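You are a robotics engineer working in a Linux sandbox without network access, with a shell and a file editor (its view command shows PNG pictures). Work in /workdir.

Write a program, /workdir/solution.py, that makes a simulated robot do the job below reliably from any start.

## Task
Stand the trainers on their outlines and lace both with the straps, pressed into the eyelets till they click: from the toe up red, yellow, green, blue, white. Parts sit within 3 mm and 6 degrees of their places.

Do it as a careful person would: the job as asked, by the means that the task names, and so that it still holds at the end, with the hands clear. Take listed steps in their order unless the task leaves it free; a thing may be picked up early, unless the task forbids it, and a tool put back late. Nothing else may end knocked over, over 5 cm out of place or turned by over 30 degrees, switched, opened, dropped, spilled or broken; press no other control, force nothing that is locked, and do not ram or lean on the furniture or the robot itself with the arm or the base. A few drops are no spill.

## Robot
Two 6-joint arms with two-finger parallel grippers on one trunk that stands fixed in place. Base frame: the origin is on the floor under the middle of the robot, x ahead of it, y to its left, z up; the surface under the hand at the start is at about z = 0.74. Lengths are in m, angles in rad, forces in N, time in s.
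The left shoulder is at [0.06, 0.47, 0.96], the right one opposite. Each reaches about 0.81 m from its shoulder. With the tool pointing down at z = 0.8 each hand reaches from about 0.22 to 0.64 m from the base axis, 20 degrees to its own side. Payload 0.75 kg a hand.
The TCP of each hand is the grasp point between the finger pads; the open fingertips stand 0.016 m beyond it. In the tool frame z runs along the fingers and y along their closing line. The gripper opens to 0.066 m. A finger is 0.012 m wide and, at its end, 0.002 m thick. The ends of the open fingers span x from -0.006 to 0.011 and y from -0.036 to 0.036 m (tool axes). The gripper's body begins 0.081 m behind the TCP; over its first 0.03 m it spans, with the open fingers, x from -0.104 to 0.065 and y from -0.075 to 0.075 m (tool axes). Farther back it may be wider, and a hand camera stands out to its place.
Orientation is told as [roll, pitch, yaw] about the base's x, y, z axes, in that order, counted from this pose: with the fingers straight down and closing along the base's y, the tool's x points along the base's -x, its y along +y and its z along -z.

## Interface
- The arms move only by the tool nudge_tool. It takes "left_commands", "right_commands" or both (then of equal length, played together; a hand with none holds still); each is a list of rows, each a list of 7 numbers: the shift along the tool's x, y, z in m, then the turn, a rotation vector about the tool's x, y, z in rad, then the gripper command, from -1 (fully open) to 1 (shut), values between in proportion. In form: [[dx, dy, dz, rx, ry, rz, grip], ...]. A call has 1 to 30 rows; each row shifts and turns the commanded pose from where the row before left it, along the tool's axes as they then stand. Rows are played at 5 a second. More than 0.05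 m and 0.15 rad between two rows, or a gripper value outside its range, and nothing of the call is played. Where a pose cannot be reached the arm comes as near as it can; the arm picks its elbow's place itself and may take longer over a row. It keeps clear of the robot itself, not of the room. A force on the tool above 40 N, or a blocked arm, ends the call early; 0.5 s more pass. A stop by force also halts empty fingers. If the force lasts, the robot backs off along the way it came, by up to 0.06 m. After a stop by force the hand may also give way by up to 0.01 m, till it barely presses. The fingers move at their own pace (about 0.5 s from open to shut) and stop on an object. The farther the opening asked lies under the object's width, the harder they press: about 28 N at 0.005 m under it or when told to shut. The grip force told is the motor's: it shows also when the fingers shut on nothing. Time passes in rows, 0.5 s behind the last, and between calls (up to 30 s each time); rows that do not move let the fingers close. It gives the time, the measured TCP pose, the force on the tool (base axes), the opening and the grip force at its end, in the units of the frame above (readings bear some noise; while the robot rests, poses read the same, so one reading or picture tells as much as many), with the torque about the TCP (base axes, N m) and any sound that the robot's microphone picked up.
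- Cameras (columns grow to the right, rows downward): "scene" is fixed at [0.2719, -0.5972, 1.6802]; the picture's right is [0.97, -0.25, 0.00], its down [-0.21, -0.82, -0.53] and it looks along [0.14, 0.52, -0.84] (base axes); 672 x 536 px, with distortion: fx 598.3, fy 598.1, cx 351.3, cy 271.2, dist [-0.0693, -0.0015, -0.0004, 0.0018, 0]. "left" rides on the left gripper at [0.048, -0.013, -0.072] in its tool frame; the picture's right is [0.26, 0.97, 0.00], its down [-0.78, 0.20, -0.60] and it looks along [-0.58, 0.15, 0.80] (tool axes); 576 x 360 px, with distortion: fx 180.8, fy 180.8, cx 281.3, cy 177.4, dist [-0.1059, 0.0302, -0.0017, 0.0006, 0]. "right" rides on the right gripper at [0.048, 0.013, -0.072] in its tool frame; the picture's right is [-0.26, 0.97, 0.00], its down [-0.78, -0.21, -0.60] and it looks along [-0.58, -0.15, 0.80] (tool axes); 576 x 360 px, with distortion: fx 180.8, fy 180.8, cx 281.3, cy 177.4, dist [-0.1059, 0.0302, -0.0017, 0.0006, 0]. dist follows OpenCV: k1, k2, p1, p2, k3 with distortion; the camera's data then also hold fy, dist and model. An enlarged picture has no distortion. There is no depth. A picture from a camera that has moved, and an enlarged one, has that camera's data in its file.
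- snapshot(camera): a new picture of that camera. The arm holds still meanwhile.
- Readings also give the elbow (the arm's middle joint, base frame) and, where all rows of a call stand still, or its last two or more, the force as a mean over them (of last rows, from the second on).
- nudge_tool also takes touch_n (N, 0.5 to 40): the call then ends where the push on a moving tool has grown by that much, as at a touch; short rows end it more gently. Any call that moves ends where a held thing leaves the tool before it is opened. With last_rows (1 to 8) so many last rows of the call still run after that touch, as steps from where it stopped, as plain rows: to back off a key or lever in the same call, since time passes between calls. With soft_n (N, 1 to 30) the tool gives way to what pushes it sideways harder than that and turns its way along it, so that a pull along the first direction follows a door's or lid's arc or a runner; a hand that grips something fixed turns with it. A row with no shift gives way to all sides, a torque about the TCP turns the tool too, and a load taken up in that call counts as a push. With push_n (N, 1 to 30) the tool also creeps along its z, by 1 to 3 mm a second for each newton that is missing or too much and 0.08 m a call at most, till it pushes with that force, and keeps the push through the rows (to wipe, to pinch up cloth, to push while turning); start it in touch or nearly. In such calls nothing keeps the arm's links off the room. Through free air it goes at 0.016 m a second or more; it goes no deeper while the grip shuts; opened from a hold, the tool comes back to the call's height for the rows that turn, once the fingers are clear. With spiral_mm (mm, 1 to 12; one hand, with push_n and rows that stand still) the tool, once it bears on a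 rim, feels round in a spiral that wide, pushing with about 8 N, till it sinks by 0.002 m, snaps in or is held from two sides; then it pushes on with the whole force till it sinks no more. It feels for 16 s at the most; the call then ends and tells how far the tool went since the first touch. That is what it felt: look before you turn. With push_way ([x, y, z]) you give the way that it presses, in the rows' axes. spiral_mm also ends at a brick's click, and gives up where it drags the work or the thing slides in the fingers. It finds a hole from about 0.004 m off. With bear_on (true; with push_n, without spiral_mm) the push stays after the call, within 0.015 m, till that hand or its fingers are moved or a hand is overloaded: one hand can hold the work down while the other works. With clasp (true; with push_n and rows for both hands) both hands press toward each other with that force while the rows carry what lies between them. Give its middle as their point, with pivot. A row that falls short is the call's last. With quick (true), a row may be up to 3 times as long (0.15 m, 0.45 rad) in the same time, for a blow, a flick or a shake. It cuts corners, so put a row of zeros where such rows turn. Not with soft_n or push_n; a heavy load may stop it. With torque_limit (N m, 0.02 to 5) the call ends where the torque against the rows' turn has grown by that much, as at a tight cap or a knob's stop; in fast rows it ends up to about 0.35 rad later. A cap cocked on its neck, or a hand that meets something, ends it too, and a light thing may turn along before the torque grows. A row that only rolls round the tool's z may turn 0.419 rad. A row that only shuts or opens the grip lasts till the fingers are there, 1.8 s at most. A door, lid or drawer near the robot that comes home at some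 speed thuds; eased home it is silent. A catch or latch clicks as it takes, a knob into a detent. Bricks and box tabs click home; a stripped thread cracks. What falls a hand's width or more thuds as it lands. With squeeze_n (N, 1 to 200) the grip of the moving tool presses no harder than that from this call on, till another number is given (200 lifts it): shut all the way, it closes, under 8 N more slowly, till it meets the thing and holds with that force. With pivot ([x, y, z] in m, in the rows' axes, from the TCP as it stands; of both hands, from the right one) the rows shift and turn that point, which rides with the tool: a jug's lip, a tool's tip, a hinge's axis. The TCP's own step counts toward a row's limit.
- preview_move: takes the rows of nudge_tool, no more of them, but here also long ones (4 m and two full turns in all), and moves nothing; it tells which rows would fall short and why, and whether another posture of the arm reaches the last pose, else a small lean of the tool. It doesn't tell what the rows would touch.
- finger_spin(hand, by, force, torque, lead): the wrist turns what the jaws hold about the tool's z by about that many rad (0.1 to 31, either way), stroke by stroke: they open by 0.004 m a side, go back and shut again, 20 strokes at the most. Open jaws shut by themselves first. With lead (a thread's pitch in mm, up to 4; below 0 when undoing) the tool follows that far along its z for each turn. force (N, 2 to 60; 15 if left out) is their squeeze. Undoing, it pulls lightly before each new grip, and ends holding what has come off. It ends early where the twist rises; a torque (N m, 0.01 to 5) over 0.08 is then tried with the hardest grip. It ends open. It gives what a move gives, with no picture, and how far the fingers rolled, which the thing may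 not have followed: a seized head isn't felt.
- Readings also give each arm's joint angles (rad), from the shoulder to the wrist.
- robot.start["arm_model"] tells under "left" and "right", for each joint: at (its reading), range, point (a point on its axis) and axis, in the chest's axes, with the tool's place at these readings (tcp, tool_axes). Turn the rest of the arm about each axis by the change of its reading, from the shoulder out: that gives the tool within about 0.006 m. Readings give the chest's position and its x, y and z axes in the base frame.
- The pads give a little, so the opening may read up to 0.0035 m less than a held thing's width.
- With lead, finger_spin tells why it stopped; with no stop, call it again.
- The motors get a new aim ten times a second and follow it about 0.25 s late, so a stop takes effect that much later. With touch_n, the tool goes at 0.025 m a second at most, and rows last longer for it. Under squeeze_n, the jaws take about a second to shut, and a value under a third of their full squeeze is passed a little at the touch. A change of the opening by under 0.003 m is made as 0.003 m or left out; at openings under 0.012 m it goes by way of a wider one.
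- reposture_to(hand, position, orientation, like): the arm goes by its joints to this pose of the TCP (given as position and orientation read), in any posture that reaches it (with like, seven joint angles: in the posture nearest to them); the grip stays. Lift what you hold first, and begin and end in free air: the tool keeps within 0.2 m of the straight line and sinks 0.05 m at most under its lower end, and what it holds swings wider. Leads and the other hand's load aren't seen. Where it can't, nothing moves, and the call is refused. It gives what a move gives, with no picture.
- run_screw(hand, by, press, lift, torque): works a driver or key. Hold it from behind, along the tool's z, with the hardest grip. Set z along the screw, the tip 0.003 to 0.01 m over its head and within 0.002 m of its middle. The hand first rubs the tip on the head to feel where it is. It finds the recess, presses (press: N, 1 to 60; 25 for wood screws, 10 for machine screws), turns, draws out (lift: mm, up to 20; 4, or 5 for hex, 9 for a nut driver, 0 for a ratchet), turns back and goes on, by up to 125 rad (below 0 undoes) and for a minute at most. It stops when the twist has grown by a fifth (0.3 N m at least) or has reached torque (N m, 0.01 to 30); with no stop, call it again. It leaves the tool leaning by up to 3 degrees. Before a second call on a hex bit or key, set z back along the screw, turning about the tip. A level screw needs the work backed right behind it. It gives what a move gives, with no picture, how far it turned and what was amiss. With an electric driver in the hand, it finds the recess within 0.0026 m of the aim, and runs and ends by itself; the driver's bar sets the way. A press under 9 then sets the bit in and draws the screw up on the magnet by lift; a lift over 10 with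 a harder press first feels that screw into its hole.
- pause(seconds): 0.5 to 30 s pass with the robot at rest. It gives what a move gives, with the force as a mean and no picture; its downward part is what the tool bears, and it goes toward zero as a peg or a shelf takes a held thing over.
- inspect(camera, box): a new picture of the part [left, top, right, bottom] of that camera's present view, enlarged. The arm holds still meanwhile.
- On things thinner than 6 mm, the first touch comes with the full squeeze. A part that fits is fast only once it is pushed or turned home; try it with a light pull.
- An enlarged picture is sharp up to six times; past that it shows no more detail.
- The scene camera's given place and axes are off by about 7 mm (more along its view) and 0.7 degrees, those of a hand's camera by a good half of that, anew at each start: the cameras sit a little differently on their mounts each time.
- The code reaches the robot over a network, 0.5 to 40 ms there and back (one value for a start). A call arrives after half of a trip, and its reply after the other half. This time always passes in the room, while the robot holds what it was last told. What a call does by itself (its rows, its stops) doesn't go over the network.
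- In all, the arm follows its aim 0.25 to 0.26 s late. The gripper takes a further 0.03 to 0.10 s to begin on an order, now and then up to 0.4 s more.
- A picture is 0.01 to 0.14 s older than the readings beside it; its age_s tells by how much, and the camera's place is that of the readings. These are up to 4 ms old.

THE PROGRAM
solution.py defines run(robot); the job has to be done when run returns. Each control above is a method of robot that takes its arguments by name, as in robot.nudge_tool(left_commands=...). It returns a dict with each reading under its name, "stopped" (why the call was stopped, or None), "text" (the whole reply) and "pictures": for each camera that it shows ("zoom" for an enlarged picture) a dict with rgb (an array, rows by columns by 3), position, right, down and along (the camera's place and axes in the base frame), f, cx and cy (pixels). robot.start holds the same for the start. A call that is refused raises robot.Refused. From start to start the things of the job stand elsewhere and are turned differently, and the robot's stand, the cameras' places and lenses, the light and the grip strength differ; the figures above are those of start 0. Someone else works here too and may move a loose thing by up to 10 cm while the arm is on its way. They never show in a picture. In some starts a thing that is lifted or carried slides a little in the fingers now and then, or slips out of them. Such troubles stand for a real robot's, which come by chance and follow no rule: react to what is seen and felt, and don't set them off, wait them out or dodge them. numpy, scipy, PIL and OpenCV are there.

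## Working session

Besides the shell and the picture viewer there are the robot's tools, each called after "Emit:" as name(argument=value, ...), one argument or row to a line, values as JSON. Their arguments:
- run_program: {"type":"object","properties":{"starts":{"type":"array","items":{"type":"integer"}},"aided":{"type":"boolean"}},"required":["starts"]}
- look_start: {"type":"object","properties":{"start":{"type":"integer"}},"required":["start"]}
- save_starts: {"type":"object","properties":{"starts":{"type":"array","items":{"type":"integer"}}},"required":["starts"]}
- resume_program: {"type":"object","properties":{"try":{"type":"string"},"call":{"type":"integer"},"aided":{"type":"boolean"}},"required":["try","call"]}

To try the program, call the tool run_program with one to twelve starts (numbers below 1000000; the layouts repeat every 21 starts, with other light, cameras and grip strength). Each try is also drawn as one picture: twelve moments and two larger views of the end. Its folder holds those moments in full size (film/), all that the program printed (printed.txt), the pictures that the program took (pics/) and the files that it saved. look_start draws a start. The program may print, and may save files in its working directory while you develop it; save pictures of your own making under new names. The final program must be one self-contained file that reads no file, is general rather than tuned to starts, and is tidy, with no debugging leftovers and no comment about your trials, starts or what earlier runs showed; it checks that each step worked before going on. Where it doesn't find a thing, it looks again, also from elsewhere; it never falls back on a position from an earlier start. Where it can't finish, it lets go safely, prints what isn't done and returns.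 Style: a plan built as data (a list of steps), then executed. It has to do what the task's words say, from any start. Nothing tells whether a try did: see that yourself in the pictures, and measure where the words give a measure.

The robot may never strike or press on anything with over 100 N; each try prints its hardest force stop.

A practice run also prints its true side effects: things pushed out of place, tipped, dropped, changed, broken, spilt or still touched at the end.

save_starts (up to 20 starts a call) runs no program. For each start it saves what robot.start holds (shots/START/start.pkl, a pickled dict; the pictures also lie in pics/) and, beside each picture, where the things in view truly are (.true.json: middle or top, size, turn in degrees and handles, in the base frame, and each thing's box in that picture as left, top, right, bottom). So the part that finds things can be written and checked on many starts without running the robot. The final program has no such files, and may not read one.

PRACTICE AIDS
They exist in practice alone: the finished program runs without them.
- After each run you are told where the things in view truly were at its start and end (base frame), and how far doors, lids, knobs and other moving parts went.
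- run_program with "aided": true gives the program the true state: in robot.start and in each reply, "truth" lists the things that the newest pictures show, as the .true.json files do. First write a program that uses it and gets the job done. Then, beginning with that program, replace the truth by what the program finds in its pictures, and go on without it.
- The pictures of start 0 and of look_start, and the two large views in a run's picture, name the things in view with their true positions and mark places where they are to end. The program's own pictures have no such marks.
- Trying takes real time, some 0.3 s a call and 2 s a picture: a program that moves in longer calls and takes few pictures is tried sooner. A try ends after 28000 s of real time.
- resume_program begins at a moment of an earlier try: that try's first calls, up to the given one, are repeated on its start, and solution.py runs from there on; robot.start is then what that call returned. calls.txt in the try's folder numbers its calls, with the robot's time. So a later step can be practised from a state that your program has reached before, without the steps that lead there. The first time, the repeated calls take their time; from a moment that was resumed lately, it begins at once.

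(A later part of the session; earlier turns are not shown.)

Emit:
run_program(
  starts=[66,61,76,117,98,101,44,48,49],
)

```text
start 66: the program ran to its end; ended at 783 s after 662 calls; force stops 3, the hardest at 40 N; side effects: none; picture: runs/073_start66/film.png
truly, at the start (base frame, m): washed left trainer middle [0.524, -0.239, 0.801], turned 90.0 degrees; washed right trainer middle [0.557, 0.175, 0.801], turned 89.0 degrees; red lace strap middle [0.525, -0.363, 0.757], turned -90.0 degrees; yellow lace strap middle [0.605, -0.363, 0.757], turned -90.0 degrees; green lace strap middle [0.445, -0.363, 0.757], turned -90.0 degrees; blue lace strap middle [0.754, -0.291, 0.744], turned -87.0 degrees; white lace strap middle [0.354, -0.347, 0.744], turned 105.0 degrees; yellow lace strap middle [0.394, 0.285, 0.744], turned 110.0 degrees; green lace strap middle [0.605, 0.303, 0.757], turned -90.0 degrees; blue lace strap middle [0.323, 0.226, 0.744], turned -124.0 degrees; white lace strap middle [0.632, 0.399, 0.744], turned 156.0 degrees; tongue of the washed left trainer middle [0.525, -0.241, 0.828], turned to -0.0 degrees (shut 0.0, open 50.0); pleated air filter middle [0.435, -0.53, 0.75], turned -90.0 degrees; cartridge cap middle [0.6, -0.457, 0.753], turned -90.0 degrees; filter grille middle [0.518, -0.53, 0.747], turned -90.0 degrees; shoe nozzle middle [0.613, -0.534, 0.774], turned -110.0 degrees
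truly, at the end (base frame, m): washed left trainer middle [0.56, -0.097, 0.813], turned 89.0 degrees; washed right trainer middle [0.558, 0.037, 0.813], turned 90.0 degrees; red lace strap middle [0.526, -0.098, 0.836], turned -92.0 degrees; yellow lace strap middle [0.542, -0.099, 0.845], turned -92.0 degrees; green lace strap middle [0.558, -0.099, 0.854], turned 89.0 degrees; blue lace strap middle [0.574, -0.099, 0.863], turned 89.0 degrees; white lace strap middle [0.59, -0.1, 0.87], turned 89.0 degrees; red lace strap middle [0.524, 0.038, 0.836], turned 91.0 degrees; yellow lace strap middle [0.54, 0.039, 0.845], turned 91.0 degrees; green lace strap middle [0.556, 0.039, 0.854], turned -89.0 degrees; blue lace strap middle [0.572, 0.039, 0.863], turned 92.0 degrees; white lace strap middle [0.588, 0.039, 0.87], turned 90.0 degrees
truly, parts that move: tongue of the washed left trainer turns from 0 (shut) to 50 (open) degrees: -0 at the start, -0 to -0 on the way, -0 at the end; tongue of the washed right trainer turns from 0 (shut) to 50 (open) degrees: -0 at the start, -0 to -0 on the way, -0 at the end

start 61: the program ran to its end; ended at 887 s after 743 calls; force stops 3, the hardest at 42 N; side effects: none; picture: runs/073_start61/film.png
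truly, at the start (base frame, m): washed left trainer middle [0.577, -0.237, 0.801], turned 90.0 degrees; washed right trainer middle [0.564, 0.175, 0.801], turned 89.0 degrees; red lace strap middle [0.757, -0.349, 0.744], turned -101.0 degrees; yellow lace strap middle [0.678, -0.364, 0.744], turned 156.0 degrees; green lace strap middle [0.377, -0.278, 0.744], turned -83.0 degrees; blue lace strap middle [0.281, -0.353, 0.744], turned 84.0 degrees; white lace strap middle [0.262, -0.231, 0.744], turned 78.0 degrees; red lace strap middle [0.652, 0.376, 0.744], turned 99.0 degrees; yellow lace strap middle [0.353, 0.249, 0.744], turned -51.0 degrees; green lace strap middle [0.605, 0.303, 0.757], turned -90.0 degrees; blue lace strap middle [0.333, 0.348, 0.744], turned -79.0 degrees; white lace strap middle [0.562, 0.367, 0.744], turned 165.0 degrees; tongue of the washed right trainer middle [0.566, 0.176, 0.828], turned to -0.0 degrees (shut 0.0, open 50.0); tongue of the washed left trainer middle [0.579, -0.239, 0.828], turned to -0.0 degrees (shut 0.0, open 50.0); pleated air filter middle [0.435, -0.53, 0.75], turned -90.0 degrees; filter grille middle [0.518, -0.53, 0.747], turned -90.0 degrees
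truly, at the end (base frame, m): washed left trainer middle [0.558, -0.099, 0.813], turned 90.0 degrees; washed right trainer middle [0.559, 0.039, 0.813], turned 90.0 degrees; red lace strap middle [0.524, -0.1, 0.836], turned 90.0 degrees; yellow lace strap middle [0.54, -0.101, 0.845], turned 89.0 degrees; green lace strap middle [0.556, -0.101, 0.854], turned 89.0 degrees; blue lace strap middle [0.572, -0.101, 0.863], turned 90.0 degrees; white lace strap middle [0.588, -0.101, 0.87], turned 90.0 degrees; red lace strap middle [0.525, 0.04, 0.836], turned 92.0 degrees; yellow lace strap middle [0.541, 0.04, 0.845], turned 91.0 degrees; green lace strap middle [0.557, 0.041, 0.854], turned -89.0 degrees; blue lace strap middle [0.573, 0.041, 0.863], turned 91.0 degrees; white lace strap middle [0.589, 0.041, 0.87], turned 91.0 degrees
truly, parts that move: tongue of the washed right trainer turns from 0 (shut) to 50 (open) degrees: -0 at the start, -0 to -0 on the way, -0 at the end; tongue of the washed left trainer turns from 0 (shut) to 50 (open) degrees: -0 at the start, -0 to -0 on the way, -0 at the end

start 76: the program ran to its end; ended at 991 s after 796 calls; force stops 2, the hardest at 40 N; side effects: none; picture: runs/073_start76/film.png
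truly, at the start (base frame, m): washed left trainer middle [0.49, -0.237, 0.801], turned 92.0 degrees; washed right trainer middle [0.577, 0.185, 0.801], turned 91.0 degrees; red lace strap middle [0.71, -0.379, 0.744], turned 106.0 degrees; yellow lace strap middle [0.694, -0.251, 0.744], turned 13.0 degrees; green lace strap middle [0.445, -0.363, 0.757], turned -90.0 degrees; blue lace strap middle [0.268, -0.323, 0.744], turned 149.0 degrees; white lace strap middle [0.363, -0.42, 0.744], turned -26.0 degrees; red lace strap middle [0.683, 0.286, 0.744], turned 17.0 degrees; yellow lace strap middle [0.34, 0.289, 0.744], turned -122.0 degrees; green lace strap middle [0.613, 0.414, 0.744], turned 143.0 degrees; blue lace strap middle [0.343, 0.122, 0.744], turned -135.0 degrees; white lace strap middle [0.5, 0.349, 0.755], turned -30.0 degrees; tongue of the washed left trainer middle [0.492, -0.239, 0.828], turned to -0.0 degrees (shut 0.0, open 50.0); pleated air filter middle [0.435, -0.53, 0.75], turned -90.0 degrees; cartridge cap middle [0.6, -0.457, 0.753], turned -90.0 degrees; filter grille middle [0.518, -0.53, 0.747], turned -90.0 degrees
truly, at the end (base frame, m): washed left trainer middle [0.558, -0.098, 0.813], turned 89.0 degrees; washed right trainer middle [0.558, 0.038, 0.813], turned 91.0 degrees; red lace strap middle [0.524, -0.098, 0.836], turned 88.0 degrees; yellow lace strap middle [0.54, -0.099, 0.845], turned 88.0 degrees; green lace strap middle [0.556, -0.1, 0.854], turned 89.0 degrees; blue lace strap middle [0.572, -0.1, 0.863], turned 89.0 degrees; white lace strap middle [0.588, -0.1, 0.87], turned 89.0 degrees; red lace strap middle [0.524, 0.039, 0.836], turned 92.0 degrees; yellow lace strap middle [0.54, 0.039, 0.845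], turned 92.0 degrees; green lace strap middle [0.556, 0.04, 0.854], turned 91.0 degrees; blue lace strap middle [0.572, 0.04, 0.863], turned 91.0 degrees; white lace strap middle [0.588, 0.04, 0.87], turned -89.0 degrees
truly, parts that move: tongue of the washed left trainer turns from 0 (shut) to 50 (open) degrees: -0 at the start, -0 to -0 on the way, -0 at the end; tongue of the washed right trainer turns from 0 (shut) to 50 (open) degrees: -0 at the start, -0 to -0 on the way, -0 at the end

start 117: the program ran to its end; ended at 944 s after 809 calls; force stops 6, the hardest at 40 N; side effects: none; picture: runs/073_start117/film.png
truly, at the start (base frame, m): washed left trainer middle [0.445, -0.228, 0.801], turned 89.0 degrees; washed right trainer middle [0.596, 0.17, 0.801], turned 88.0 degrees; red lace strap middle [0.667, -0.349, 0.744], turned -110.0 degrees; yellow lace strap middle [0.328, -0.353, 0.744], turned 84.0 degrees; green lace strap middle [0.322, -0.022, 0.744], turned 117.0 degrees; blue lace strap middle [0.573, -0.32, 0.757], turned -23.0 degrees; white lace strap middle [0.681, -0.203, 0.744], turned -100.0 degrees; red lace strap middle [0.565, 0.303, 0.757], turned -90.0 degrees; yellow lace strap middle [0.697, 0.283, 0.744], turned 114.0 degrees; green lace strap middle [0.316, 0.133, 0.744], turned 74.0 degrees; blue lace strap middle [0.485, 0.303, 0.757], turned -90.0 degrees; white lace strap middle [0.602, 0.416, 0.744], turned 37.0 degrees; tongue of the washed left trainer middle [0.447, -0.23, 0.828], turned to -0.0 degrees (shut 0.0, open 50.0); tongue of the washed right trainer middle [0.597, 0.171, 0.828], turned to -0.0 degrees (shut 0.0, open 50.0); pleated air filter middle [0.435, -0.53, 0.75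], turned -90.0 degrees; filter grille middle [0.518, -0.53, 0.747], turned -90.0 degrees
truly, at the end (base frame, m): washed left trainer middle [0.559, -0.097, 0.813], turned 89.0 degrees; washed right trainer middle [0.558, 0.039, 0.813], turned 90.0 degrees; red lace strap middle [0.525, -0.098, 0.836], turned 88.0 degrees; yellow lace strap middle [0.541, -0.099, 0.845], turned 88.0 degrees; green lace strap middle [0.557, -0.099, 0.854], turned 88.0 degrees; blue lace strap middle [0.573, -0.1, 0.863], turned -92.0 degrees; white lace strap middle [0.589, -0.1, 0.87], turned 88.0 degrees; red lace strap middle [0.524, 0.041, 0.836], turned -89.0 degrees; yellow lace strap middle [0.54, 0.041, 0.845], turned 91.0 degrees; green lace strap middle [0.556, 0.041, 0.854], turned 91.0 degrees; blue lace strap middle [0.572, 0.041, 0.863], turned -89.0 degrees; white lace strap middle [0.588, 0.041, 0.87], turned 90.0 degrees
truly, parts that move: tongue of the washed left trainer turns from 0 (shut) to 50 (open) degrees: -0 at the start, -0 to -0 on the way, -0 at the end; tongue of the washed right trainer turns from 0 (shut) to 50 (open) degrees: -0 at the start, -0 to -0 on the way, -0 at the end

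start 98: the program ran to its end; ended at 67 s after 77 calls; force stops 0; side effects: none; picture: runs/073_start98/film.png
truly, at the start (base frame, m): washed left trainer middle [0.558, -0.249, 0.801], turned 88.0 degrees; washed right trainer middle [0.586, 0.19, 0.801], turned 91.0 degrees; red lace strap middle [0.525, -0.363, 0.757], turned -90.0 degrees; yellow lace strap middle [0.605, -0.363, 0.757], turned -90.0 degrees; green lace strap middle [0.487, -0.361, 0.758], turned 119.0 degrees; blue lace strap middle [0.69, -0.392, 0.744], turned 66.0 degrees; white lace strap middle [0.334, -0.233, 0.744], turned 56.0 degrees; red lace strap middle [0.64, 0.316, 0.744], turned -55.0 degrees; yellow lace strap middle [0.268, 0.18, 0.744], turned 51.0 degrees; green lace strap middle [0.634, 0.395, 0.744], turned 1.0 degrees; blue lace strap middle [0.332, 0.034, 0.744], turned -90.0 degrees; white lace strap middle [0.525, 0.303, 0.757], turned -90.0 degrees; tongue of the washed left trainer middle [0.56, -0.252, 0.828], turned to -0.0 degrees (shut 0.0, open 50.0); tongue of the washed right trainer middle [0.588, 0.191, 0.828], turned to -0.0 degrees (shut 0.0, open 50.0); pleated air filter middle [0.435, -0.53, 0.75], turned -90.0 degrees; blue foam bottle middle [0.53, 0.415, 0.793], turned -90.0 degrees
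truly, at the end (base frame, m): washed left trainer middle [0.558, -0.249, 0.801], turned 88.0 degrees; washed right trainer middle [0.586, 0.19, 0.801], turned 91.0 degrees; red lace strap middle [0.525, -0.363, 0.757], turned -90.0 degrees; yellow lace strap middle [0.605, -0.363, 0.757], turned -90.0 degrees; green lace strap middle [0.487, -0.361, 0.758], turned 119.0 degrees; blue lace strap middle [0.69, -0.392, 0.744], turned 66.0 degrees; white lace strap middle [0.334, -0.233, 0.744], turned 56.0 degrees; red lace strap middle [0.64, 0.316, 0.744], turned -55.0 degrees; yellow lace strap middle [0.268, 0.18, 0.744], turned 51.0 degrees; green lace strap middle [0.634, 0.395, 0.744], turned 1.0 degrees; blue lace strap middle [0.332, 0.034, 0.744], turned -90.0 degrees; white lace strap middle [0.525, 0.303, 0.757], turned -90.0 degrees
truly, parts that move: tongue of the washed left trainer turns from 0 (shut) to 50 (open) degrees: -0 at the start, -0 to -0 on the way, -0 at the end; tongue of the washed right trainer turns from 0 (shut) to 50 (open) degrees: -0 at the start, -0 to -0 on the way, -0 at the end

start 101: the program ran to its end; ended at 956 s after 818 calls; force stops 3, the hardest at 49 N; side effects: none; picture: runs/073_start101/film.png
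truly, at the start (base frame, m): washed left trainer middle [0.58, -0.241, 0.801], turned 89.0 degrees; washed right trainer middle [0.556, 0.181, 0.801], turned 91.0 degrees; red lace strap middle [0.337, -0.104, 0.744], turned 40.0 degrees; yellow lace strap middle [0.649, -0.339, 0.744], turned 59.0 degrees; green lace strap middle [0.439, -0.339, 0.757], turned 17.0 degrees; blue lace strap middle [0.565, -0.363, 0.757], turned -90.0 degrees; white lace strap middle [0.294, -0.277, 0.744], turned 144.0 degrees; red lace strap middle [0.322, 0.269, 0.744], turned -137.0 degrees; green lace strap middle [0.605, 0.303, 0.757], turned -90.0 degrees; blue lace strap middle [0.324, 0.128, 0.744], turned 52.0 degrees; tongue of the washed left trainer middle [0.581, -0.243, 0.828], turned to -0.0 degrees (shut 0.0, open 50.0); tongue of the washed right trainer middle [0.557, 0.182, 0.828], turned to -0.0 degrees (shut 0.0, open 50.0); pleated air filter middle [0.435, -0.53, 0.75], turned -90.0 degrees; cartridge cap middle [0.6, -0.457, 0.753], turned -90.0 degrees; filter grille middle [0.518, -0.53, 0.747], turned -90.0 degrees; shoe nozzle middle [0.613, -0.534, 0.774], turned -110.0 degrees
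truly, at the end (base frame, m): washed left trainer middle [0.559, -0.097, 0.813], turned 89.0 degrees; washed right trainer middle [0.558, 0.038, 0.813], turned 91.0 degrees; red lace strap middle [0.525, -0.098, 0.836], turned 88.0 degrees; yellow lace strap middle [0.541, -0.099, 0.845], turned 89.0 degrees; green lace strap middle [0.557, -0.099, 0.854], turned 89.0 degrees; blue lace strap middle [0.573, -0.099, 0.863], turned -92.0 degrees; white lace strap middle [0.589, -0.1, 0.87], turned 89.0 degrees; red lace strap middle [0.524, 0.038, 0.836], turned 92.0 degrees; yellow lace strap middle [0.54, 0.039, 0.845], turned 92.0 degrees; green lace strap middle [0.556, 0.04, 0.854], turned -88.0 degrees; blue lace strap middle [0.572, 0.04, 0.863], turned 91.0 degrees; white lace strap middle [0.588, 0.04, 0.87], turned 91.0 degrees
truly, parts that move: tongue of the washed left trainer turns from 0 (shut) to 50 (open) degrees: -0 at the start, -0 to -0 on the way, -0 at the end; tongue of the washed right trainer turns from 0 (shut) to 50 (open) degrees: -0 at the start, -0 to -0 on the way, -0 at the end

start 44: the program ran to its end; ended at 709 s after 593 calls; force stops 0; side effects: none; picture: runs/073_start44/film.png
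truly, at the start (base frame, m): washed left trainer middle [0.563, -0.229, 0.801], turned 88.0 degrees; washed right trainer middle [0.571, 0.183, 0.801], turned 86.0 degrees; red lace strap middle [0.525, -0.363, 0.757], turned -90.0 degrees; yellow lace strap middle [0.305, -0.323, 0.744], turned 94.0 degrees; green lace strap middle [0.332, -0.224, 0.744], turned 4.0 degrees; blue lace strap middle [0.409, -0.352, 0.744], turned -72.0 degrees; white lace strap middle [0.33, -0.103, 0.744], turned -147.0 degrees; red lace strap middle [0.675, 0.315, 0.744], turned -158.0 degrees; yellow lace strap middle [0.355, 0.176, 0.744], turned 80.0 degrees; green lace strap middle [0.3, 0.144, 0.744], turned 111.0 degrees; blue lace strap middle [0.621, 0.392, 0.744], turned 143.0 degrees; white lace strap middle [0.274, 0.024, 0.744], turned -78.0 degrees; tongue of the washed left trainer middle [0.564, -0.231, 0.828], turned to -0.0 degrees (shut 0.0, open 50.0); tongue of the washed right trainer middle [0.573, 0.184, 0.828], turned to -0.0 degrees (shut 0.0, open 50.0); cartridge cap middle [0.6, -0.457, 0.753], turned -90.0 degrees; pleated air filter middle [0.435, -0.53, 0.75], turned -90.0 degrees
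truly, at the end (base frame, m): washed left trainer middle [0.559, -0.098, 0.813], turned 90.0 degrees; washed right trainer middle [0.558, 0.038, 0.813], turned 91.0 degrees; red lace strap middle [0.524, -0.099, 0.836], turned -91.0 degrees; yellow lace strap middle [0.54, -0.1, 0.845], turned 90.0 degrees; green lace strap middle [0.556, -0.1, 0.854], turned 89.0 degrees; blue lace strap middle [0.573, -0.1, 0.863], turned 89.0 degrees; white lace strap middle [0.589, -0.1, 0.87], turned 90.0 degrees; red lace strap middle [0.524, 0.039, 0.836], turned 92.0 degrees; yellow lace strap middle [0.54, 0.04, 0.845], turned 91.0 degrees; green lace strap middle [0.556, 0.04, 0.854], turned 92.0 degrees; blue lace strap middle [0.572, 0.04, 0.863], turned 91.0 degrees; white lace strap middle [0.588, 0.041, 0.87], turned 91.0 degrees
truly, parts that move: tongue of the washed left trainer turns from 0 (shut) to 50 (open) degrees: -0 at the start, -0 to -0 on the way, -0 at the end; tongue of the washed right trainer turns from 0 (shut) to 50 (open) degrees: -0 at the start, -0 to -0 on the way, -0 at the end

start 48: the program ran to its end; ended at 875 s after 705 calls; force stops 1, the hardest at 40 N; side effects: none; picture: runs/073_start48/film.png
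truly, at the start (base frame, m): washed left trainer middle [0.581, -0.248, 0.801], turned 91.0 degrees; washed right trainer middle [0.582, 0.178, 0.801], turned 85.0 degrees; red lace strap middle [0.258, -0.124, 0.744], turned -132.0 degrees; yellow lace strap middle [0.74, -0.356, 0.744], turned -152.0 degrees; green lace strap middle [0.285, -0.295, 0.744], turned -39.0 degrees; blue lace strap middle [0.378, -0.326, 0.744], turned 70.0 degrees; white lace strap middle [0.346, -0.167, 0.744], turned -174.0 degrees; red lace strap middle [0.282, 0.237, 0.744], turned 53.0 degrees; yellow lace strap middle [0.366, 0.117, 0.744], turned 78.0 degrees; green lace strap middle [0.608, 0.416, 0.744], turned -16.0 degrees; blue lace strap middle [0.485, 0.303, 0.757], turned -90.0 degrees; white lace strap middle [0.525, 0.303, 0.757], turned -90.0 degrees; tongue of the washed left trainer middle [0.583, -0.251, 0.828], turned to -0.0 degrees (shut 0.0, open 50.0); tongue of the washed right trainer middle [0.583, 0.179, 0.828], turned to -0.0 degrees (shut 0.0, open 50.0); pleated air filter middle [0.435, -0.53, 0.75], turned -90.0 degrees; cartridge cap middle [0.6, -0.457, 0.753], turned -90.0 degrees
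truly, at the end (base frame, m): washed left trainer middle [0.559, -0.098, 0.813], turned 90.0 degrees; washed right trainer middle [0.558, 0.039, 0.813], turned 90.0 degrees; red lace strap middle [0.524, -0.1, 0.836], turned 89.0 degrees; yellow lace strap middle [0.54, -0.1, 0.845], turned 89.0 degrees; green lace strap middle [0.556, -0.1, 0.854], turned 89.0 degrees; blue lace strap middle [0.572, -0.1, 0.863], turned 91.0 degrees; white lace strap middle [0.589, -0.1, 0.87], turned 89.0 degrees; red lace strap middle [0.524, 0.04, 0.836], turned 91.0 degrees; yellow lace strap middle [0.54, 0.041, 0.845], turned 91.0 degrees; green lace strap middle [0.556, 0.041, 0.854], turned 91.0 degrees; blue lace strap middle [0.572, 0.041, 0.863], turned -90.0 degrees; white lace strap middle [0.588, 0.041, 0.87], turned 92.0 degrees
truly, parts that move: tongue of the washed left trainer turns from 0 (shut) to 50 (open) degrees: -0 at the start, -0 to -0 on the way, -0 at the end; tongue of the washed right trainer turns from 0 (shut) to 50 (open) degrees: -0 at the start, -0 to -0 on the way, -0 at the end

start 49: the program ran to its end; ended at 874 s after 738 calls; force stops 1, the hardest at 40 N; side effects: none; picture: runs/073_start49/film.png
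truly, at the start (base frame, m): washed left trainer middle [0.571, -0.2, 0.801], turned 90.0 degrees; washed right trainer middle [0.593, 0.212, 0.801], turned 88.0 degrees; red lace strap middle [0.353, -0.072, 0.744], turned -177.0 degrees; yellow lace strap middle [0.363, -0.224, 0.744], turned -50.0 degrees; green lace strap middle [0.263, -0.179, 0.744], turned -9.0 degrees; blue lace strap middle [0.248, -0.293, 0.744], turned -173.0 degrees; white lace strap middle [0.485, -0.313, 0.757], turned -90.0 degrees; red lace strap middle [0.289, 0.396, 0.744], turned 164.0 degrees; yellow lace strap middle [0.625, 0.467, 0.744], turned 6.0 degrees; green lace strap middle [0.737, 0.355, 0.744], turned -155.0 degrees; blue lace strap middle [0.339, 0.117, 0.744], turned 165.0 degrees; white lace strap middle [0.525, 0.353, 0.757], turned -90.0 degrees; tongue of the washed left trainer middle [0.573, -0.202, 0.828], turned to -0.0 degrees (shut 0.0, open 50.0); tongue of the washed right trainer middle [0.595, 0.214, 0.828], turned to -0.0 degrees (shut 0.0, open 50.0); pleated air filter middle [0.435, -0.48, 0.75], turned -90.0 degrees; cartridge cap middle [0.6, -0.407, 0.753], turned -90.0 degrees
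truly, at the end (base frame, m): washed left trainer middle [0.559, -0.048, 0.813], turned 91.0 degrees; washed right trainer middle [0.559, 0.089, 0.813], turned 90.0 degrees; red lace strap middle [0.525, -0.05, 0.836], turned 90.0 degrees; yellow lace strap middle [0.541, -0.05, 0.845], turned 90.0 degrees; green lace strap middle [0.557, -0.05, 0.854], turned 90.0 degrees; blue lace strap middle [0.573, -0.05, 0.863], turned 90.0 degrees; white lace strap middle [0.589, -0.05, 0.87], turned -89.0 degrees; red lace strap middle [0.525, 0.09, 0.836], turned 92.0 degrees; yellow lace strap middle [0.541, 0.091, 0.845], turned 91.0 degrees; green lace strap middle [0.557, 0.091, 0.854], turned 91.0 degrees; blue lace strap middle [0.573, 0.091, 0.863], turned 91.0 degrees; white lace strap middle [0.589, 0.091, 0.87], turned 91.0 degrees
truly, parts that move: tongue of the washed left trainer turns from 0 (shut) to 50 (open) degrees: -0 at the start, -0 to -0 on the way, -0 at the end; tongue of the washed right trainer turns from 0 (shut) to 50 (open) degrees: -0 at the start, -0 to -0 on the way, -0 at the end
```

```bash
cd /workdir; grep -v '^$' runs/073_start98/printed.txt | cut -c1-200 | head -60; cat src/70_trainer.py; ls runs/073_start98/
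```

```text
2s find_fingers left True [ 45.3 -10.7 -88. ]
2s find_fingers right True [ 43.4  10.4 -85.9]
== checkpoint 1 call 4 t 4.0 calibrate
8s spot_board [0.597 0.01 ] 0.0
== checkpoint 2 call 14 t 11.9 survey
ATTEMPT FAILED the outline of the left trainer was not seen
ATTEMPT FAILED the outline of the left trainer was not seen
ATTEMPT FAILED the outline of the left trainer was not seen
STEP FAILED ('measure', 'left') the outline of the left trainer was not seen
RSS MB 286 cpu 8.144651
# ---------------------------------------------------------------- trainers

class Trainer:
    """One trainer, its outline, and the arm on its side, in whose eyes both are known."""

    def __init__(self, cell, arm):
        self.cell, self.arm = cell, arm
        self.name = "right trainer" if arm.side > 0 else "left trainer"
        self.eyelets, self.outline = Eyelets(arm.side > 0), Outline(arm.side > 0)
        self.middle = self.eyelets.points.mean(0)
        self.pose = self.place = self.place_in_scene = self.outline_fits = self.grasp = None
        self.seats = {colour: flat(*pair.mean(0) + Z * SEAT_HEIGHT, 90 * DEG)
                      for colour, pair in zip(COLOURS, self.eyelets.pairs)}
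        self.laced = []

    def find_outline(self):
        """Measure the outline from several sides, which also calibrates the arm."""
        guess, fits = self.cell.board @ shift(Y * self.arm.side * OUTLINES_APART / 2), []
        in_scene, inward = guess, -self.arm.side * DEG
        for reach in (0.012, 0.004):
            in_scene = Fit(self.cell.scene, self.outline, "paint", in_scene,
                           spread([8, 8, 0.1], [0.1, 0.1, 3]), reach, 0.05).pose
        for tilt, azimuth, distance, roll in ((25, 40, 0.25, 70), (35, 35, 0.27, 0), (30, 10, 0.33, -40),
                                              (45, 0, 0.3, 0), (40, 20, 0.33, 30), (50, 10, 0.27, -20)):
            if not self.arm.view(guess[:3, 3], tilt * DEG, azimuth * inward, distance, roll * inward, 24 * DEG):
                continue
            picture = self.arm.look(carry(guess, self.outline.points), 0.025)
            fit = Fit(picture, self.outline, "paint", guess, spread(20, 4), 0.03, 0.05)
            fit = Fit(picture, self.outline, "paint", fit.pose, spread(20, 4), 0.008, 0.05)
            if fit.support > 0.75 and fit.count > 80:
                fits.append(fit)
                guess = learn_offsets(self.arm, fits, [])
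            if len(fits) == 4:
                break
        if len(fits) < 2:
            raise Failed(f"the outline of the {self.name} was not seen")
        self.place, self.place_in_scene, self.outline_fits = guess, in_scene, fits

    def fit(self, picture, guess, doubt):
        """Fit the eyelets that the straps laced so far leave in view."""
        picture = copy(picture)
        for colour in self.laced:
            picture.hide(STRAPS[colour], guess @ self.seats[colour])
        return fit_eyelets(picture, self.eyelets, guess, doubt)

    def track(self, guess, doubt=spread(5, 3)):
        """The trainer's pose by its eyelets, if it is still about where it was."""
        fit = self.fit(self.arm.look(carry(guess, self.eyelets.points), 0.016), guess, doubt)
        return fit if fit.support > 0.7 - 0.03 * len(self.laced) and fit.count > 100 - 16 * len(self.laced) else None

    def find(self):
        """Find the trainer afresh: where it last was, else by the scene camera, else by looking round."""
        def beside(x, y):
            return shift(Z * (TABLE - BOARD)) @ self.place @ shift([x, self.arm.side * y, 0])

        def hints():
            yield self.pose
            for afresh in (False, True):
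                yield spot_eyelets(self.cell.survey(afresh), self.eyelets,
                                   carry(beside(0, 0.14), self.middle), 0.19)
            for x, y in ((0, 0.14), (-0.12, 0.14), (0, 0), (0, 0.26), (-0.12, 0.26)):
                yield beside(x, y)

        def guesses(near):
            if self.laced:
                yield self.pose
            for radius in (0.075, 0.15):
                yield find_eyelets(self.arm.look(near, radius), self.eyelets, near, radius + 0.04)

        for hint in hints():
            if hint is None:
                continue
            near = carry(hint, self.middle)
            if not self.arm.view(near, 35 * DEG, np.clip(yaw_of(hint), -40 * DEG, 40 * DEG), 0.19):
                continue
            for guess in guesses(near):
                is_own = guess is not None and self.arm.side * between(self.place, guess)[1] > -0.06
                fit = self.track(guess, spread(10, 8)) if is_own else None
                if fit:
                    self.pose = fit.pose
                    return fit
        raise Failed(f"the {self.name} was not found")

    @property
    def to_scene(self):
        """What turns a pose as this arm knows it into one as the scene camera sees it."""
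        return self.place_in_scene @ inverse(self.place)

    def is_home(self):
        """Whether it stands flat between its pegs, which leave it under 2 mm of play."""
        off = between(self.place, self.pose)
        return (np.hypot(*off[:2]) < 8 * MM and abs(off[2]) < 6 * MM
                and np.hypot(*off[3:5]) < (1.7 + 0.3 * len(self.laced)) * DEG and abs(off[5]) < 3 * DEG)

    def view(self):
        """Bring the camera over the straps; False if it cannot get there."""
        self.arm.set_opening(FULL_OPENING)
        return self.arm.view(carry(self.pose, self.middle), 25 * DEG, 0, 0.15)

    def way_home(self):
        """The shift that would set it in the very middle of its outline."""
        return (carry(self.place, self.middle) - carry(self.pose, self.middle)) * [1, 1, 0]

    def take(self):
        """Pinch the nearer eyelet flap over the trainer's middle; False if it had moved."""
        arm = self.arm
        grasps = [frame(downward(tilt * DEG, 0), Y, [0.014, arm.side * 0.0297, 0.096]) for tilt in (30, 20, 10, 40)]
        self.grasp = min(grasps, key=lambda grasp: sum(
            arm.strain(shift(Z * height) @ where @ grasp) for where in (self.pose, self.place) for height in (0, 0.06)))
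        arm.set_opening(0.027)
        for back, go in ((0.04, arm.travel), (0.026, arm.move), (0.016, arm.move)):
            go(self.pose @ self.grasp @ shift(-Z * back))
            fit = self.track(self.pose)
            if not fit:
                return False
            self.pose = fit.pose
            if back < 0.03 and np.hypot(*between(self.pose @ self.grasp, arm.tip)[:2]) < 2 * MM:
                break
        arm.move(self.pose @ self.grasp @ shift(Z * MM), stride=0.004, learn=False)
        arm.work_fingers(0)
        fit = self.track(self.pose)
        if not fit or not 0.0145 < arm.opening < 0.024:
            return False
        self.pose = fit.pose
        off = between(self.pose @ self.grasp, arm.tip)
        return abs(off[0]) < 6 * MM and off[2] > -4 * MM

    def carry_to(self, where, stride=0.012, **options):
        """Move the held trainer to a pose and see how it sits then; False if it has slipped."""
        arm = self.arm
        held = inverse(arm.tip) @ self.pose
        arm.move(where @ inverse(held), stride=stride, **options)
        fit = self.track(arm.tip @ held, spread(5, 5)) if arm.opening > 0.012 else None
        if fit:
            self.pose = fit.pose
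        return fit is not None

    def set_down(self):
        """Lift the held trainer over the pegs and lower it between them; False if it slipped."""
        over = 0.052
        level = flat(*self.pose[:2, 3], BOARD + over, yaw_of(self.pose))
        if not (self.carry_to(shift(Z * 0.02) @ self.pose, 0.006) and self.carry_to(level)
                and self.carry_to(shift(Z * over) @ self.place, 0.02)):
            return False
        for x, y in ((-0.5, 0), (-0.5, 3), (-0.5, -3), (-3.5, 0), (2.5, 0)):
            aim = self.place @ shift([x * MM, y * MM, 0])
            for height in (0.044, 0.038, 0.033, 0.028):
                if not self.carry_to(shift(Z * height) @ aim, 0.004):
                    return False
                off = between(aim, self.pose)
                if np.hypot(*off[:2]) < 1.3 * MM and abs(off[5]) < 0.4 * DEG:
                    break
            if not self.carry_to(shift(-Z * 0.006) @ aim, 0.005, learn=False):
                return False
            if between(self.place, self.pose)[2] < 6 * MM:
                return True
            if not self.carry_to(shift(Z * over) @ self.place, 0.008):
                return False
        return False

    def let_go(self):
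        arm = self.arm
        arm.rest()
        arm.work_fingers(0.027)
        arm.ease(-0.035 * arm.tip[:3, 2], 0.012)

    def measure(self):
        """Find the outline and the trainer, and calibrate the arm by both."""
        self.find_outline()
        fit = self.find()
        self.place = learn_offsets(self.arm, self.outline_fits, [fit])
        self.pose = self.arm.tip @ self.arm.mount @ inverse(fit.picture.pose) @ fit.pose

    def stand(self):
        """Stand the trainer on its outline."""
        for _ in range(4):
            self.arm.set_opening(FULL_OPENING)
            self.find()
            if self.is_home():
                return
            lag = self.arm.lag.copy()
            if self.take():
                self.set_down()
            self.arm.lag = lag
            self.let_go()
        raise Failed(f"the {self.name} is not on its outline")


calls.txt
ck01_call4_t4.00.pkl
ck02_call14_t11.90.pkl
film
film.png
moves.pkl
o001_scene.jpg
o002_scene.jpg
pics
printed.txt
rec.pkl
scene001.pkl
scene002.pkl
solution.py
```

View /workdir/runs/073_start98/o001_scene.jpg

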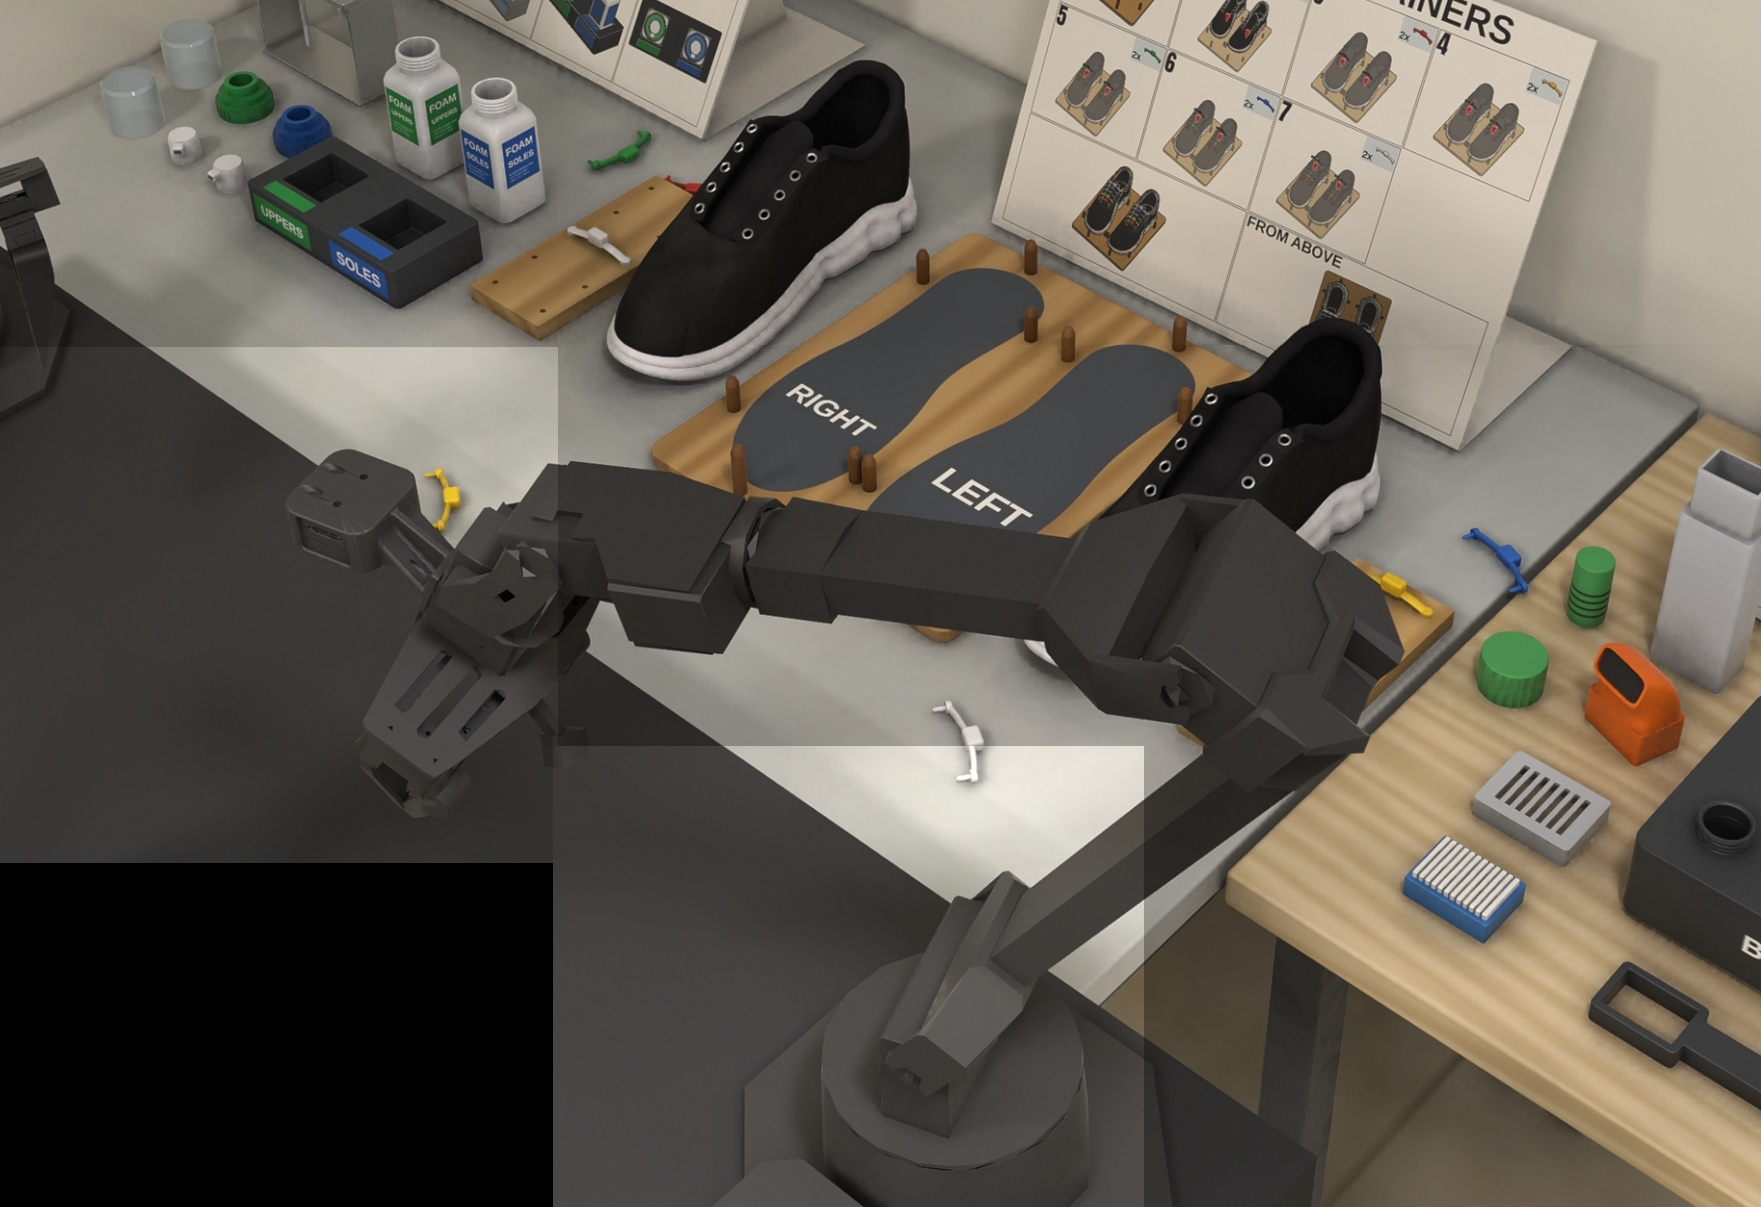

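```bash
cd /workdir; ls runs/073_start98/pics | head -40; cat src/30_vision.py
```

```text
000_left.json
000_left.png
000_right.json
000_right.png
000_scene.json
000_scene.png
002_zoom.json
002_zoom.png
003_zoom.json
003_zoom.png
007_zoom.json
007_zoom.png
008_zoom.json
008_zoom.png
009_zoom.json
009_zoom.png
010_zoom.json
010_zoom.png
011_zoom.json
011_zoom.png
012_zoom.json
012_zoom.png
013_zoom.json
013_zoom.png
014_zoom.json
014_zoom.png
019_zoom.json
019_zoom.png
022_zoom.json
022_zoom.png
026_zoom.json
026_zoom.png
029_zoom.json
029_zoom.png
032_zoom.json
032_zoom.png
036_zoom.json
036_zoom.png
039_zoom.json
039_zoom.png
# ------------------------------------------------------------------ vision

def blur(image, sigma):
    return cv2.GaussianBlur(image, (0, 0), sigma)


def is_wood(r, g, b):
    """1 where the logarithms of the channels have the hue of wood, else 0."""
    return np.float32((abs(r - b - 0.8) < 0.4) & (abs(g - (r + b) / 2 - 0.06) < 0.1))


def camera_pose(data):
    u, _, v = np.linalg.svd(np.c_[data["right"], data["down"], data["along"]])
    return pose(u @ v, data["position"])


class Picture:
    """An enlarged picture, which has no distortion, and where it was taken from."""

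    def __init__(self, data, where, joints=None):
        self.rgb = data["rgb"]
        self.f = data["f"]
        self.centre = np.array([data["cx"], data["cy"]])
        self.size = np.array(self.rgb.shape[1::-1])
        self.pose = where
        self.joints = joints
        self.hidden = np.zeros(self.rgb.shape[:2], np.uint8)
        self.layers = {}
        self.evens_out_light = True

    def local(self, points):
        return (np.asarray(points) - self.pose[:3, 3]) @ self.pose[:3, :3]

    def project(self, points):
        p = self.local(points)
        return p[..., :2] / np.maximum(p[..., 2:], 1e-3) * self.f + self.centre

    def on_level(self, uv, height):
        """Where the rays through these pixels meet the level at this height."""
        xy = (np.asarray(uv, float) - self.centre) / self.f
        rays = np.c_[xy, np.ones(len(xy))] @ self.pose[:3, :3].T
        return self.pose[:3, 3] + rays * ((height - self.pose[2, 3]) / rays[:, 2])[:, None]

    def pixels_per_metre(self, point):
        return self.f / self.local(point)[2]

    def shows(self, uv):
        inside = (uv > 2).all(-1) & (uv < self.size - 3).all(-1)
        i = np.clip(uv, 0, self.size - 1).astype(int)
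        return inside & (self.hidden[i[..., 1], i[..., 0]] == 0)

    def sees(self, mask, points):
        """Whether each of a grid of points falls on a mask."""
        uv = self.project(points).astype(np.float32)
        return cv2.remap(mask, uv[..., 0], uv[..., 1], cv2.INTER_NEAREST) > 0

    def hide(self, solid, where, margin=3):
        grown = cv2.dilate(solid.mask(self, where), np.ones((2 * margin + 1,) * 2, np.uint8))
        self.hidden = self.hidden | grown

    def layer(self, name):
        """A grey picture that is high where the pixels look like the named stuff."""
        if name not in self.layers:
            r, g, b = cv2.split(blur(self.rgb.astype(np.float32), 0.7))
            light = (r + g + b + 60) / 2
            total = light if self.evens_out_light else 200
            self.layers[name] = {
                "red": lambda: (r - 1.5 * g + 0.5 * b) / total,
                "yellow": lambda: ((r + g) / 2 - b) / total,
                "green": lambda: (g - (r + b) / 2) / total,
                "blue": lambda: (b - r) / total,
                "white": lambda: (np.minimum(np.minimum(r, g), b) - 1.5 * np.maximum(r - b - light / 8, 0)) / 255,
                "metal": lambda: np.minimum(np.minimum(r, g), b) / 255,
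                "finger": lambda: -np.minimum(np.maximum(np.maximum(r, g), b), 130) / 255,
                "paint": lambda: (b - r) / total,
                "wood": lambda: is_wood(*(np.log(blur(c, 1.3) + 10) for c in (r, g, b))),
            }[name]()
        return self.layers[name]


def sample(layer, uv):
    uv = uv.astype(np.float32)
    return cv2.remap(layer, uv[..., 0], uv[..., 1], cv2.INTER_LINEAR,
                     borderMode=cv2.BORDER_REPLICATE)


def nearest_edges(layer, uv, normals, reach, shaded):
    """How far along each normal the layer falls off most steeply, and how steeply.

    A shaded thing may also be darker than what lies behind it.
    """
    s = np.arange(-np.ceil(reach) - 1, np.ceil(reach) + 2)
    values = sample(layer, uv[:, None] + s[None, :, None] * normals[:, None])
    fall, s = values[:, :-2] - values[:, 2:], s[1:-1]
    if shaded:
        fall = np.maximum(fall, -0.8 * fall)
    k = np.clip((fall * np.exp(-(s / reach) ** 2)).argmax(1), 1, len(s) - 2)
    before, peak, after = (fall[np.arange(len(k)), k + d] for d in (-1, 0, 1))
    fine = (after - before) / (2 * np.maximum(2 * peak - before - after, 1e-6))
    return s[k] + np.clip(fine, -1, 1), peak


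class Fit:
    """A shape's pose, refined from a guess by the edges in one picture.

    spread: how far the guess may be off, as shifts and turns in the shape's axes.
    reach: how far from the guess an edge is looked for at first.
    """

    def __init__(self, picture, shape, stuff, guess, spread, reach, contrast=0.02):
        self.picture, self.pose = picture, guess
        self.support, self.count, self.information = 0.0, 0, np.zeros((6, 6))
        stiffness = 1 / np.asarray(spread, float) ** 2
        layer = picture.layer(stuff)
        first = reach * picture.pixels_per_metre(carry(guess, shape.points.mean(0)))
        reaches = [r for r in first * 0.62 ** np.arange(8) if r > 3.5] + [3.5, 3, 3]
        for r in reaches:
            points, normals = shape.outline(picture, self.pose)
            uv = picture.project(carry(self.pose, points))
            seen = picture.shows(uv)
            if seen.sum() < 12:
                return
            points, normals, uv = points[seen], normals[seen], uv[seen]
            along, steep = nearest_edges(blur(layer, r / 10) if r > 8 else layer, uv, normals, r,
                                         stuff == "white")
            targets = uv + normals * along[:, None]
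            clear = np.clip(steep / max(np.percentile(steep, 60), 1e-4), 0, 1) ** 2
            scale = max(r / 4, 0.7)
            for _ in range(3):
                world = carry(self.pose, points)
                miss = ((picture.project(world) - targets) * normals).sum(1)
                p = picture.local(world)
                pull = np.c_[normals, -(normals * p[:, :2]).sum(1) / p[:, 2]] * picture.f / p[:, 2:]
                pull = pull @ picture.pose[:3, :3].T @ self.pose[:3, :3]
                slope = np.c_[pull, np.cross(points, pull)]
                weight = clear / (scale ** 2 + miss ** 2) / 4
                self.information = slope.T @ (slope * weight[:, None])
                self.pose = self.pose @ step(-np.linalg.solve(
                    self.information + np.diag(stiffness),
                    slope.T @ (weight * miss) + stiffness * between(guess, self.pose)))
        tangents = normals[:, ::-1] * [1, -1]
        askew = abs(sample(layer, (targets + tangents)[None]) - sample(layer, (targets - tangents)[None]))[0]
        agree = (abs(miss) < 1.3) & (steep > contrast) & (askew < 0.7 * steep)
        self.support, self.count = agree.mean(), int(agree.sum())


def spread(shifts, turns):
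    """Six uncertainties from millimetres and degrees, each one number or three."""
    return np.r_[np.broadcast_to(shifts, 3) * MM, np.broadcast_to(turns, 3) * DEG]


def slide(picture, solid, stuff, where, reach, part=None):
    """The shift in pixels, up to reach, that best lays a silhouette on the picture."""
    scale = picture.pixels_per_metre(carry(where, solid.points.mean(0)))
    fine, wide = max(0.4 * MM * scale, 1), 1.8 * MM * scale
    mask = solid.mask(picture, where).astype(np.float32)
    pattern = blur(mask, fine) - blur(mask, wide)
    if part is not None:
        pattern *= part
    layer = picture.layer(stuff)
    pad = int(reach * scale)
    seen = (picture.hidden == 0).astype(np.float32)
    detail = seen * (blur(layer, fine) - blur(layer * seen, wide) / (blur(seen, wide) + 1e-3))
    detail = cv2.copyMakeBorder(detail, *[pad] * 4, cv2.BORDER_CONSTANT, value=0)
    _, score, _, at = cv2.minMaxLoc(cv2.matchTemplate(detail, pattern, cv2.TM_CCORR))
    return np.array(at, float) - pad, score / max((pattern ** 2).sum(), 1e-6)


def bright_rings(picture, diameter):
    """Middles of the bright rings of about this many pixels that lie on black."""
    layer = picture.layer("metal")
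    size = int(diameter) | 1
    ridges = cv2.morphologyEx(layer, cv2.MORPH_TOPHAT, np.ones((size, size), np.uint8))
    bright = ((ridges > 0.13) & (layer - ridges < 0.27)).astype(np.uint8)
    _, labels, stats, _ = cv2.connectedComponentsWithStats(bright)
    found = []
    for x, y, w, h, _ in stats[1:]:
        if 0.55 * diameter < max(w, h) < 1.9 * diameter and min(w, h) > 0.25 * diameter:
            middle = np.array([x + (w - 1) / 2, y + (h - 1) / 2])
            if layer[int(middle[1] + 0.5), int(middle[0] + 0.5)] < 0.75 * layer[y:y + h, x:x + w].max():
                found.append(middle)
    return np.array(found).reshape(-1, 2)


def spot_eyelets(picture, eyelets, near, radius):
    """Roughly, the pose of a trainer whose eyelets lie within radius of a point."""
    model, floor = eyelets.points, near[2] - eyelets.points[:, 2].mean()
    uv = bright_rings(picture, 8.3 * MM * picture.pixels_per_metre(near))
    uv = uv[np.linalg.norm(picture.on_level(uv, near[2]) - near, axis=1) < radius]
    if len(uv) < 6:
        return None
    places = np.array([picture.on_level(uv, floor + point[2])[:, :2] for point in model])
    best, best_score = None, 5.0
    for a, b in ((0, 6), (1, 7), (2, 8), (3, 9), (0, 1), (4, 5), (8, 9)):
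        span = (model[b] - model[a])[:2]
        seen = places[b][None] - places[a][:, None]
        fitting = abs(np.linalg.norm(seen, axis=2) / np.linalg.norm(span) - 1) < 0.15
        for i, j in zip(*np.nonzero(fitting)):
            yaw = np.arctan2(*seen[i, j][::-1]) - np.arctan2(*span[::-1])
            middle = places[a, i] + places[b, j] - (rot(Z * yaw) @ (model[a] + model[b]))[:2]
            guess = flat(*middle / 2, floor, yaw)
            misses = np.linalg.norm(places - carry(guess, model)[:, None, :2], axis=2)
            score = np.exp(-(misses.min(1) / (6 * MM)) ** 2).sum()
            if score > best_score:
                best, best_score = guess, score
    return best


def fit_eyelets(picture, eyelets, guess, doubt, reach=6 * MM):
    """Fit a trainer by its rings, each sought within reach of where the guess has it."""
    layer, middles, targets = picture.layer("metal"), [], []
    for middle, _, spokes in eyelets.rings():
        scale = picture.pixels_per_metre(carry(guess, middle))
        shifts = scale * lattice([-reach] * 2, [reach] * 2, 0.4 * MM)[:, None]
        inner, wire, outer = (picture.project(carry(guess, middle + k * spokes)) + shifts
                              for k in (0.45, 1, 1.55))
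        ridge = sample(layer, wire) - np.maximum(sample(layer, inner), sample(layer, outer))
        score = (np.clip(ridge, -0.05, 0.15) * picture.shows(wire)).mean(1)
        if score.max() > 0.05:
            middles.append(middle)
            targets.append(picture.project(carry(guess, middle))
                           + shifts[score > 0.93 * score.max(), 0].mean(0))
    centre = shift(eyelets.points.mean(0))

    def residuals(six):
        seen = picture.project(carry(guess @ centre @ step(six) @ inverse(centre), middles))
        return np.r_[(seen - targets).ravel() / (0.3 * MM * scale), six / doubt]

    if middles:
        six = least_squares(residuals, np.zeros(6), x_scale=0.01, loss="soft_l1").x
        six = least_squares(residuals, six, x_scale=0.01, loss="cauchy").x
        guess = guess @ centre @ step(six) @ inverse(centre)
    return Fit(picture, eyelets, "metal", guess, doubt, 0.8 * MM)


def find_eyelets(picture, eyelets, near, radius):
    """The pose of a trainer near a point; the rows look alike, so their neighbours are tried too."""
    guess = spot_eyelets(picture, eyelets, near, radius)
    if guess is None:
        return None
    row = (eyelets.pairs[2] - eyelets.pairs[1]).mean(0)
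    fits = [fit_eyelets(picture, eyelets, guess @ shift(k * row), spread(15, 8), 8 * MM)
            for k in (0, -1, 1)]
    return max(fits, key=lambda fit: fit.count).pose


class Map:
    """A level of the room seen from above, redrawn from a picture."""

    def __init__(self, picture, low, high, height, spacing):
        self.picture, self.low, self.spacing = picture, np.array(low[:2]), spacing
        x, y = np.meshgrid(*(np.arange(a, b, spacing) for a, b in zip(low[:2], high[:2])))
        self.points = np.stack([x, y, np.full_like(x, height)], -1)
        self.uv = picture.project(self.points)

    def layer(self, name):
        fine = self.spacing * self.picture.pixels_per_metre(self.points.mean((0, 1)))
        return sample(blur(self.picture.layer(name), 0.3 * fine), self.uv)


def spot_board(picture):
    """Roughly, the pose of the point midway between the two outlines."""
    seen = Map(picture, *WORKSPACE, BOARD, 3 * MM)
    paint, best = np.clip(seen.layer("paint"), -0.35, 0), (0.4, None)
    for yaw in np.arange(-20, 21, 2.5) * DEG:
        pattern = np.zeros((89, 109), np.uint8)
        for side in (-1, 1):
            points = (Outline(side > 0).points + Y * side * OUTLINES_APART / 2) @ rot(Z * yaw).T
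            cv2.fillPoly(pattern, [np.round(points[:, :2] / seen.spacing + [54, 44]).astype(int)], 1)
        match = cv2.matchTemplate(paint, pattern.astype(np.float32), cv2.TM_CCOEFF_NORMED)
        _, score, _, (column, row) = cv2.minMaxLoc(match)
        if score > best[0]:
            best = score, flat(*seen.points[row + 44, column + 54], yaw)
    return best[1]
```

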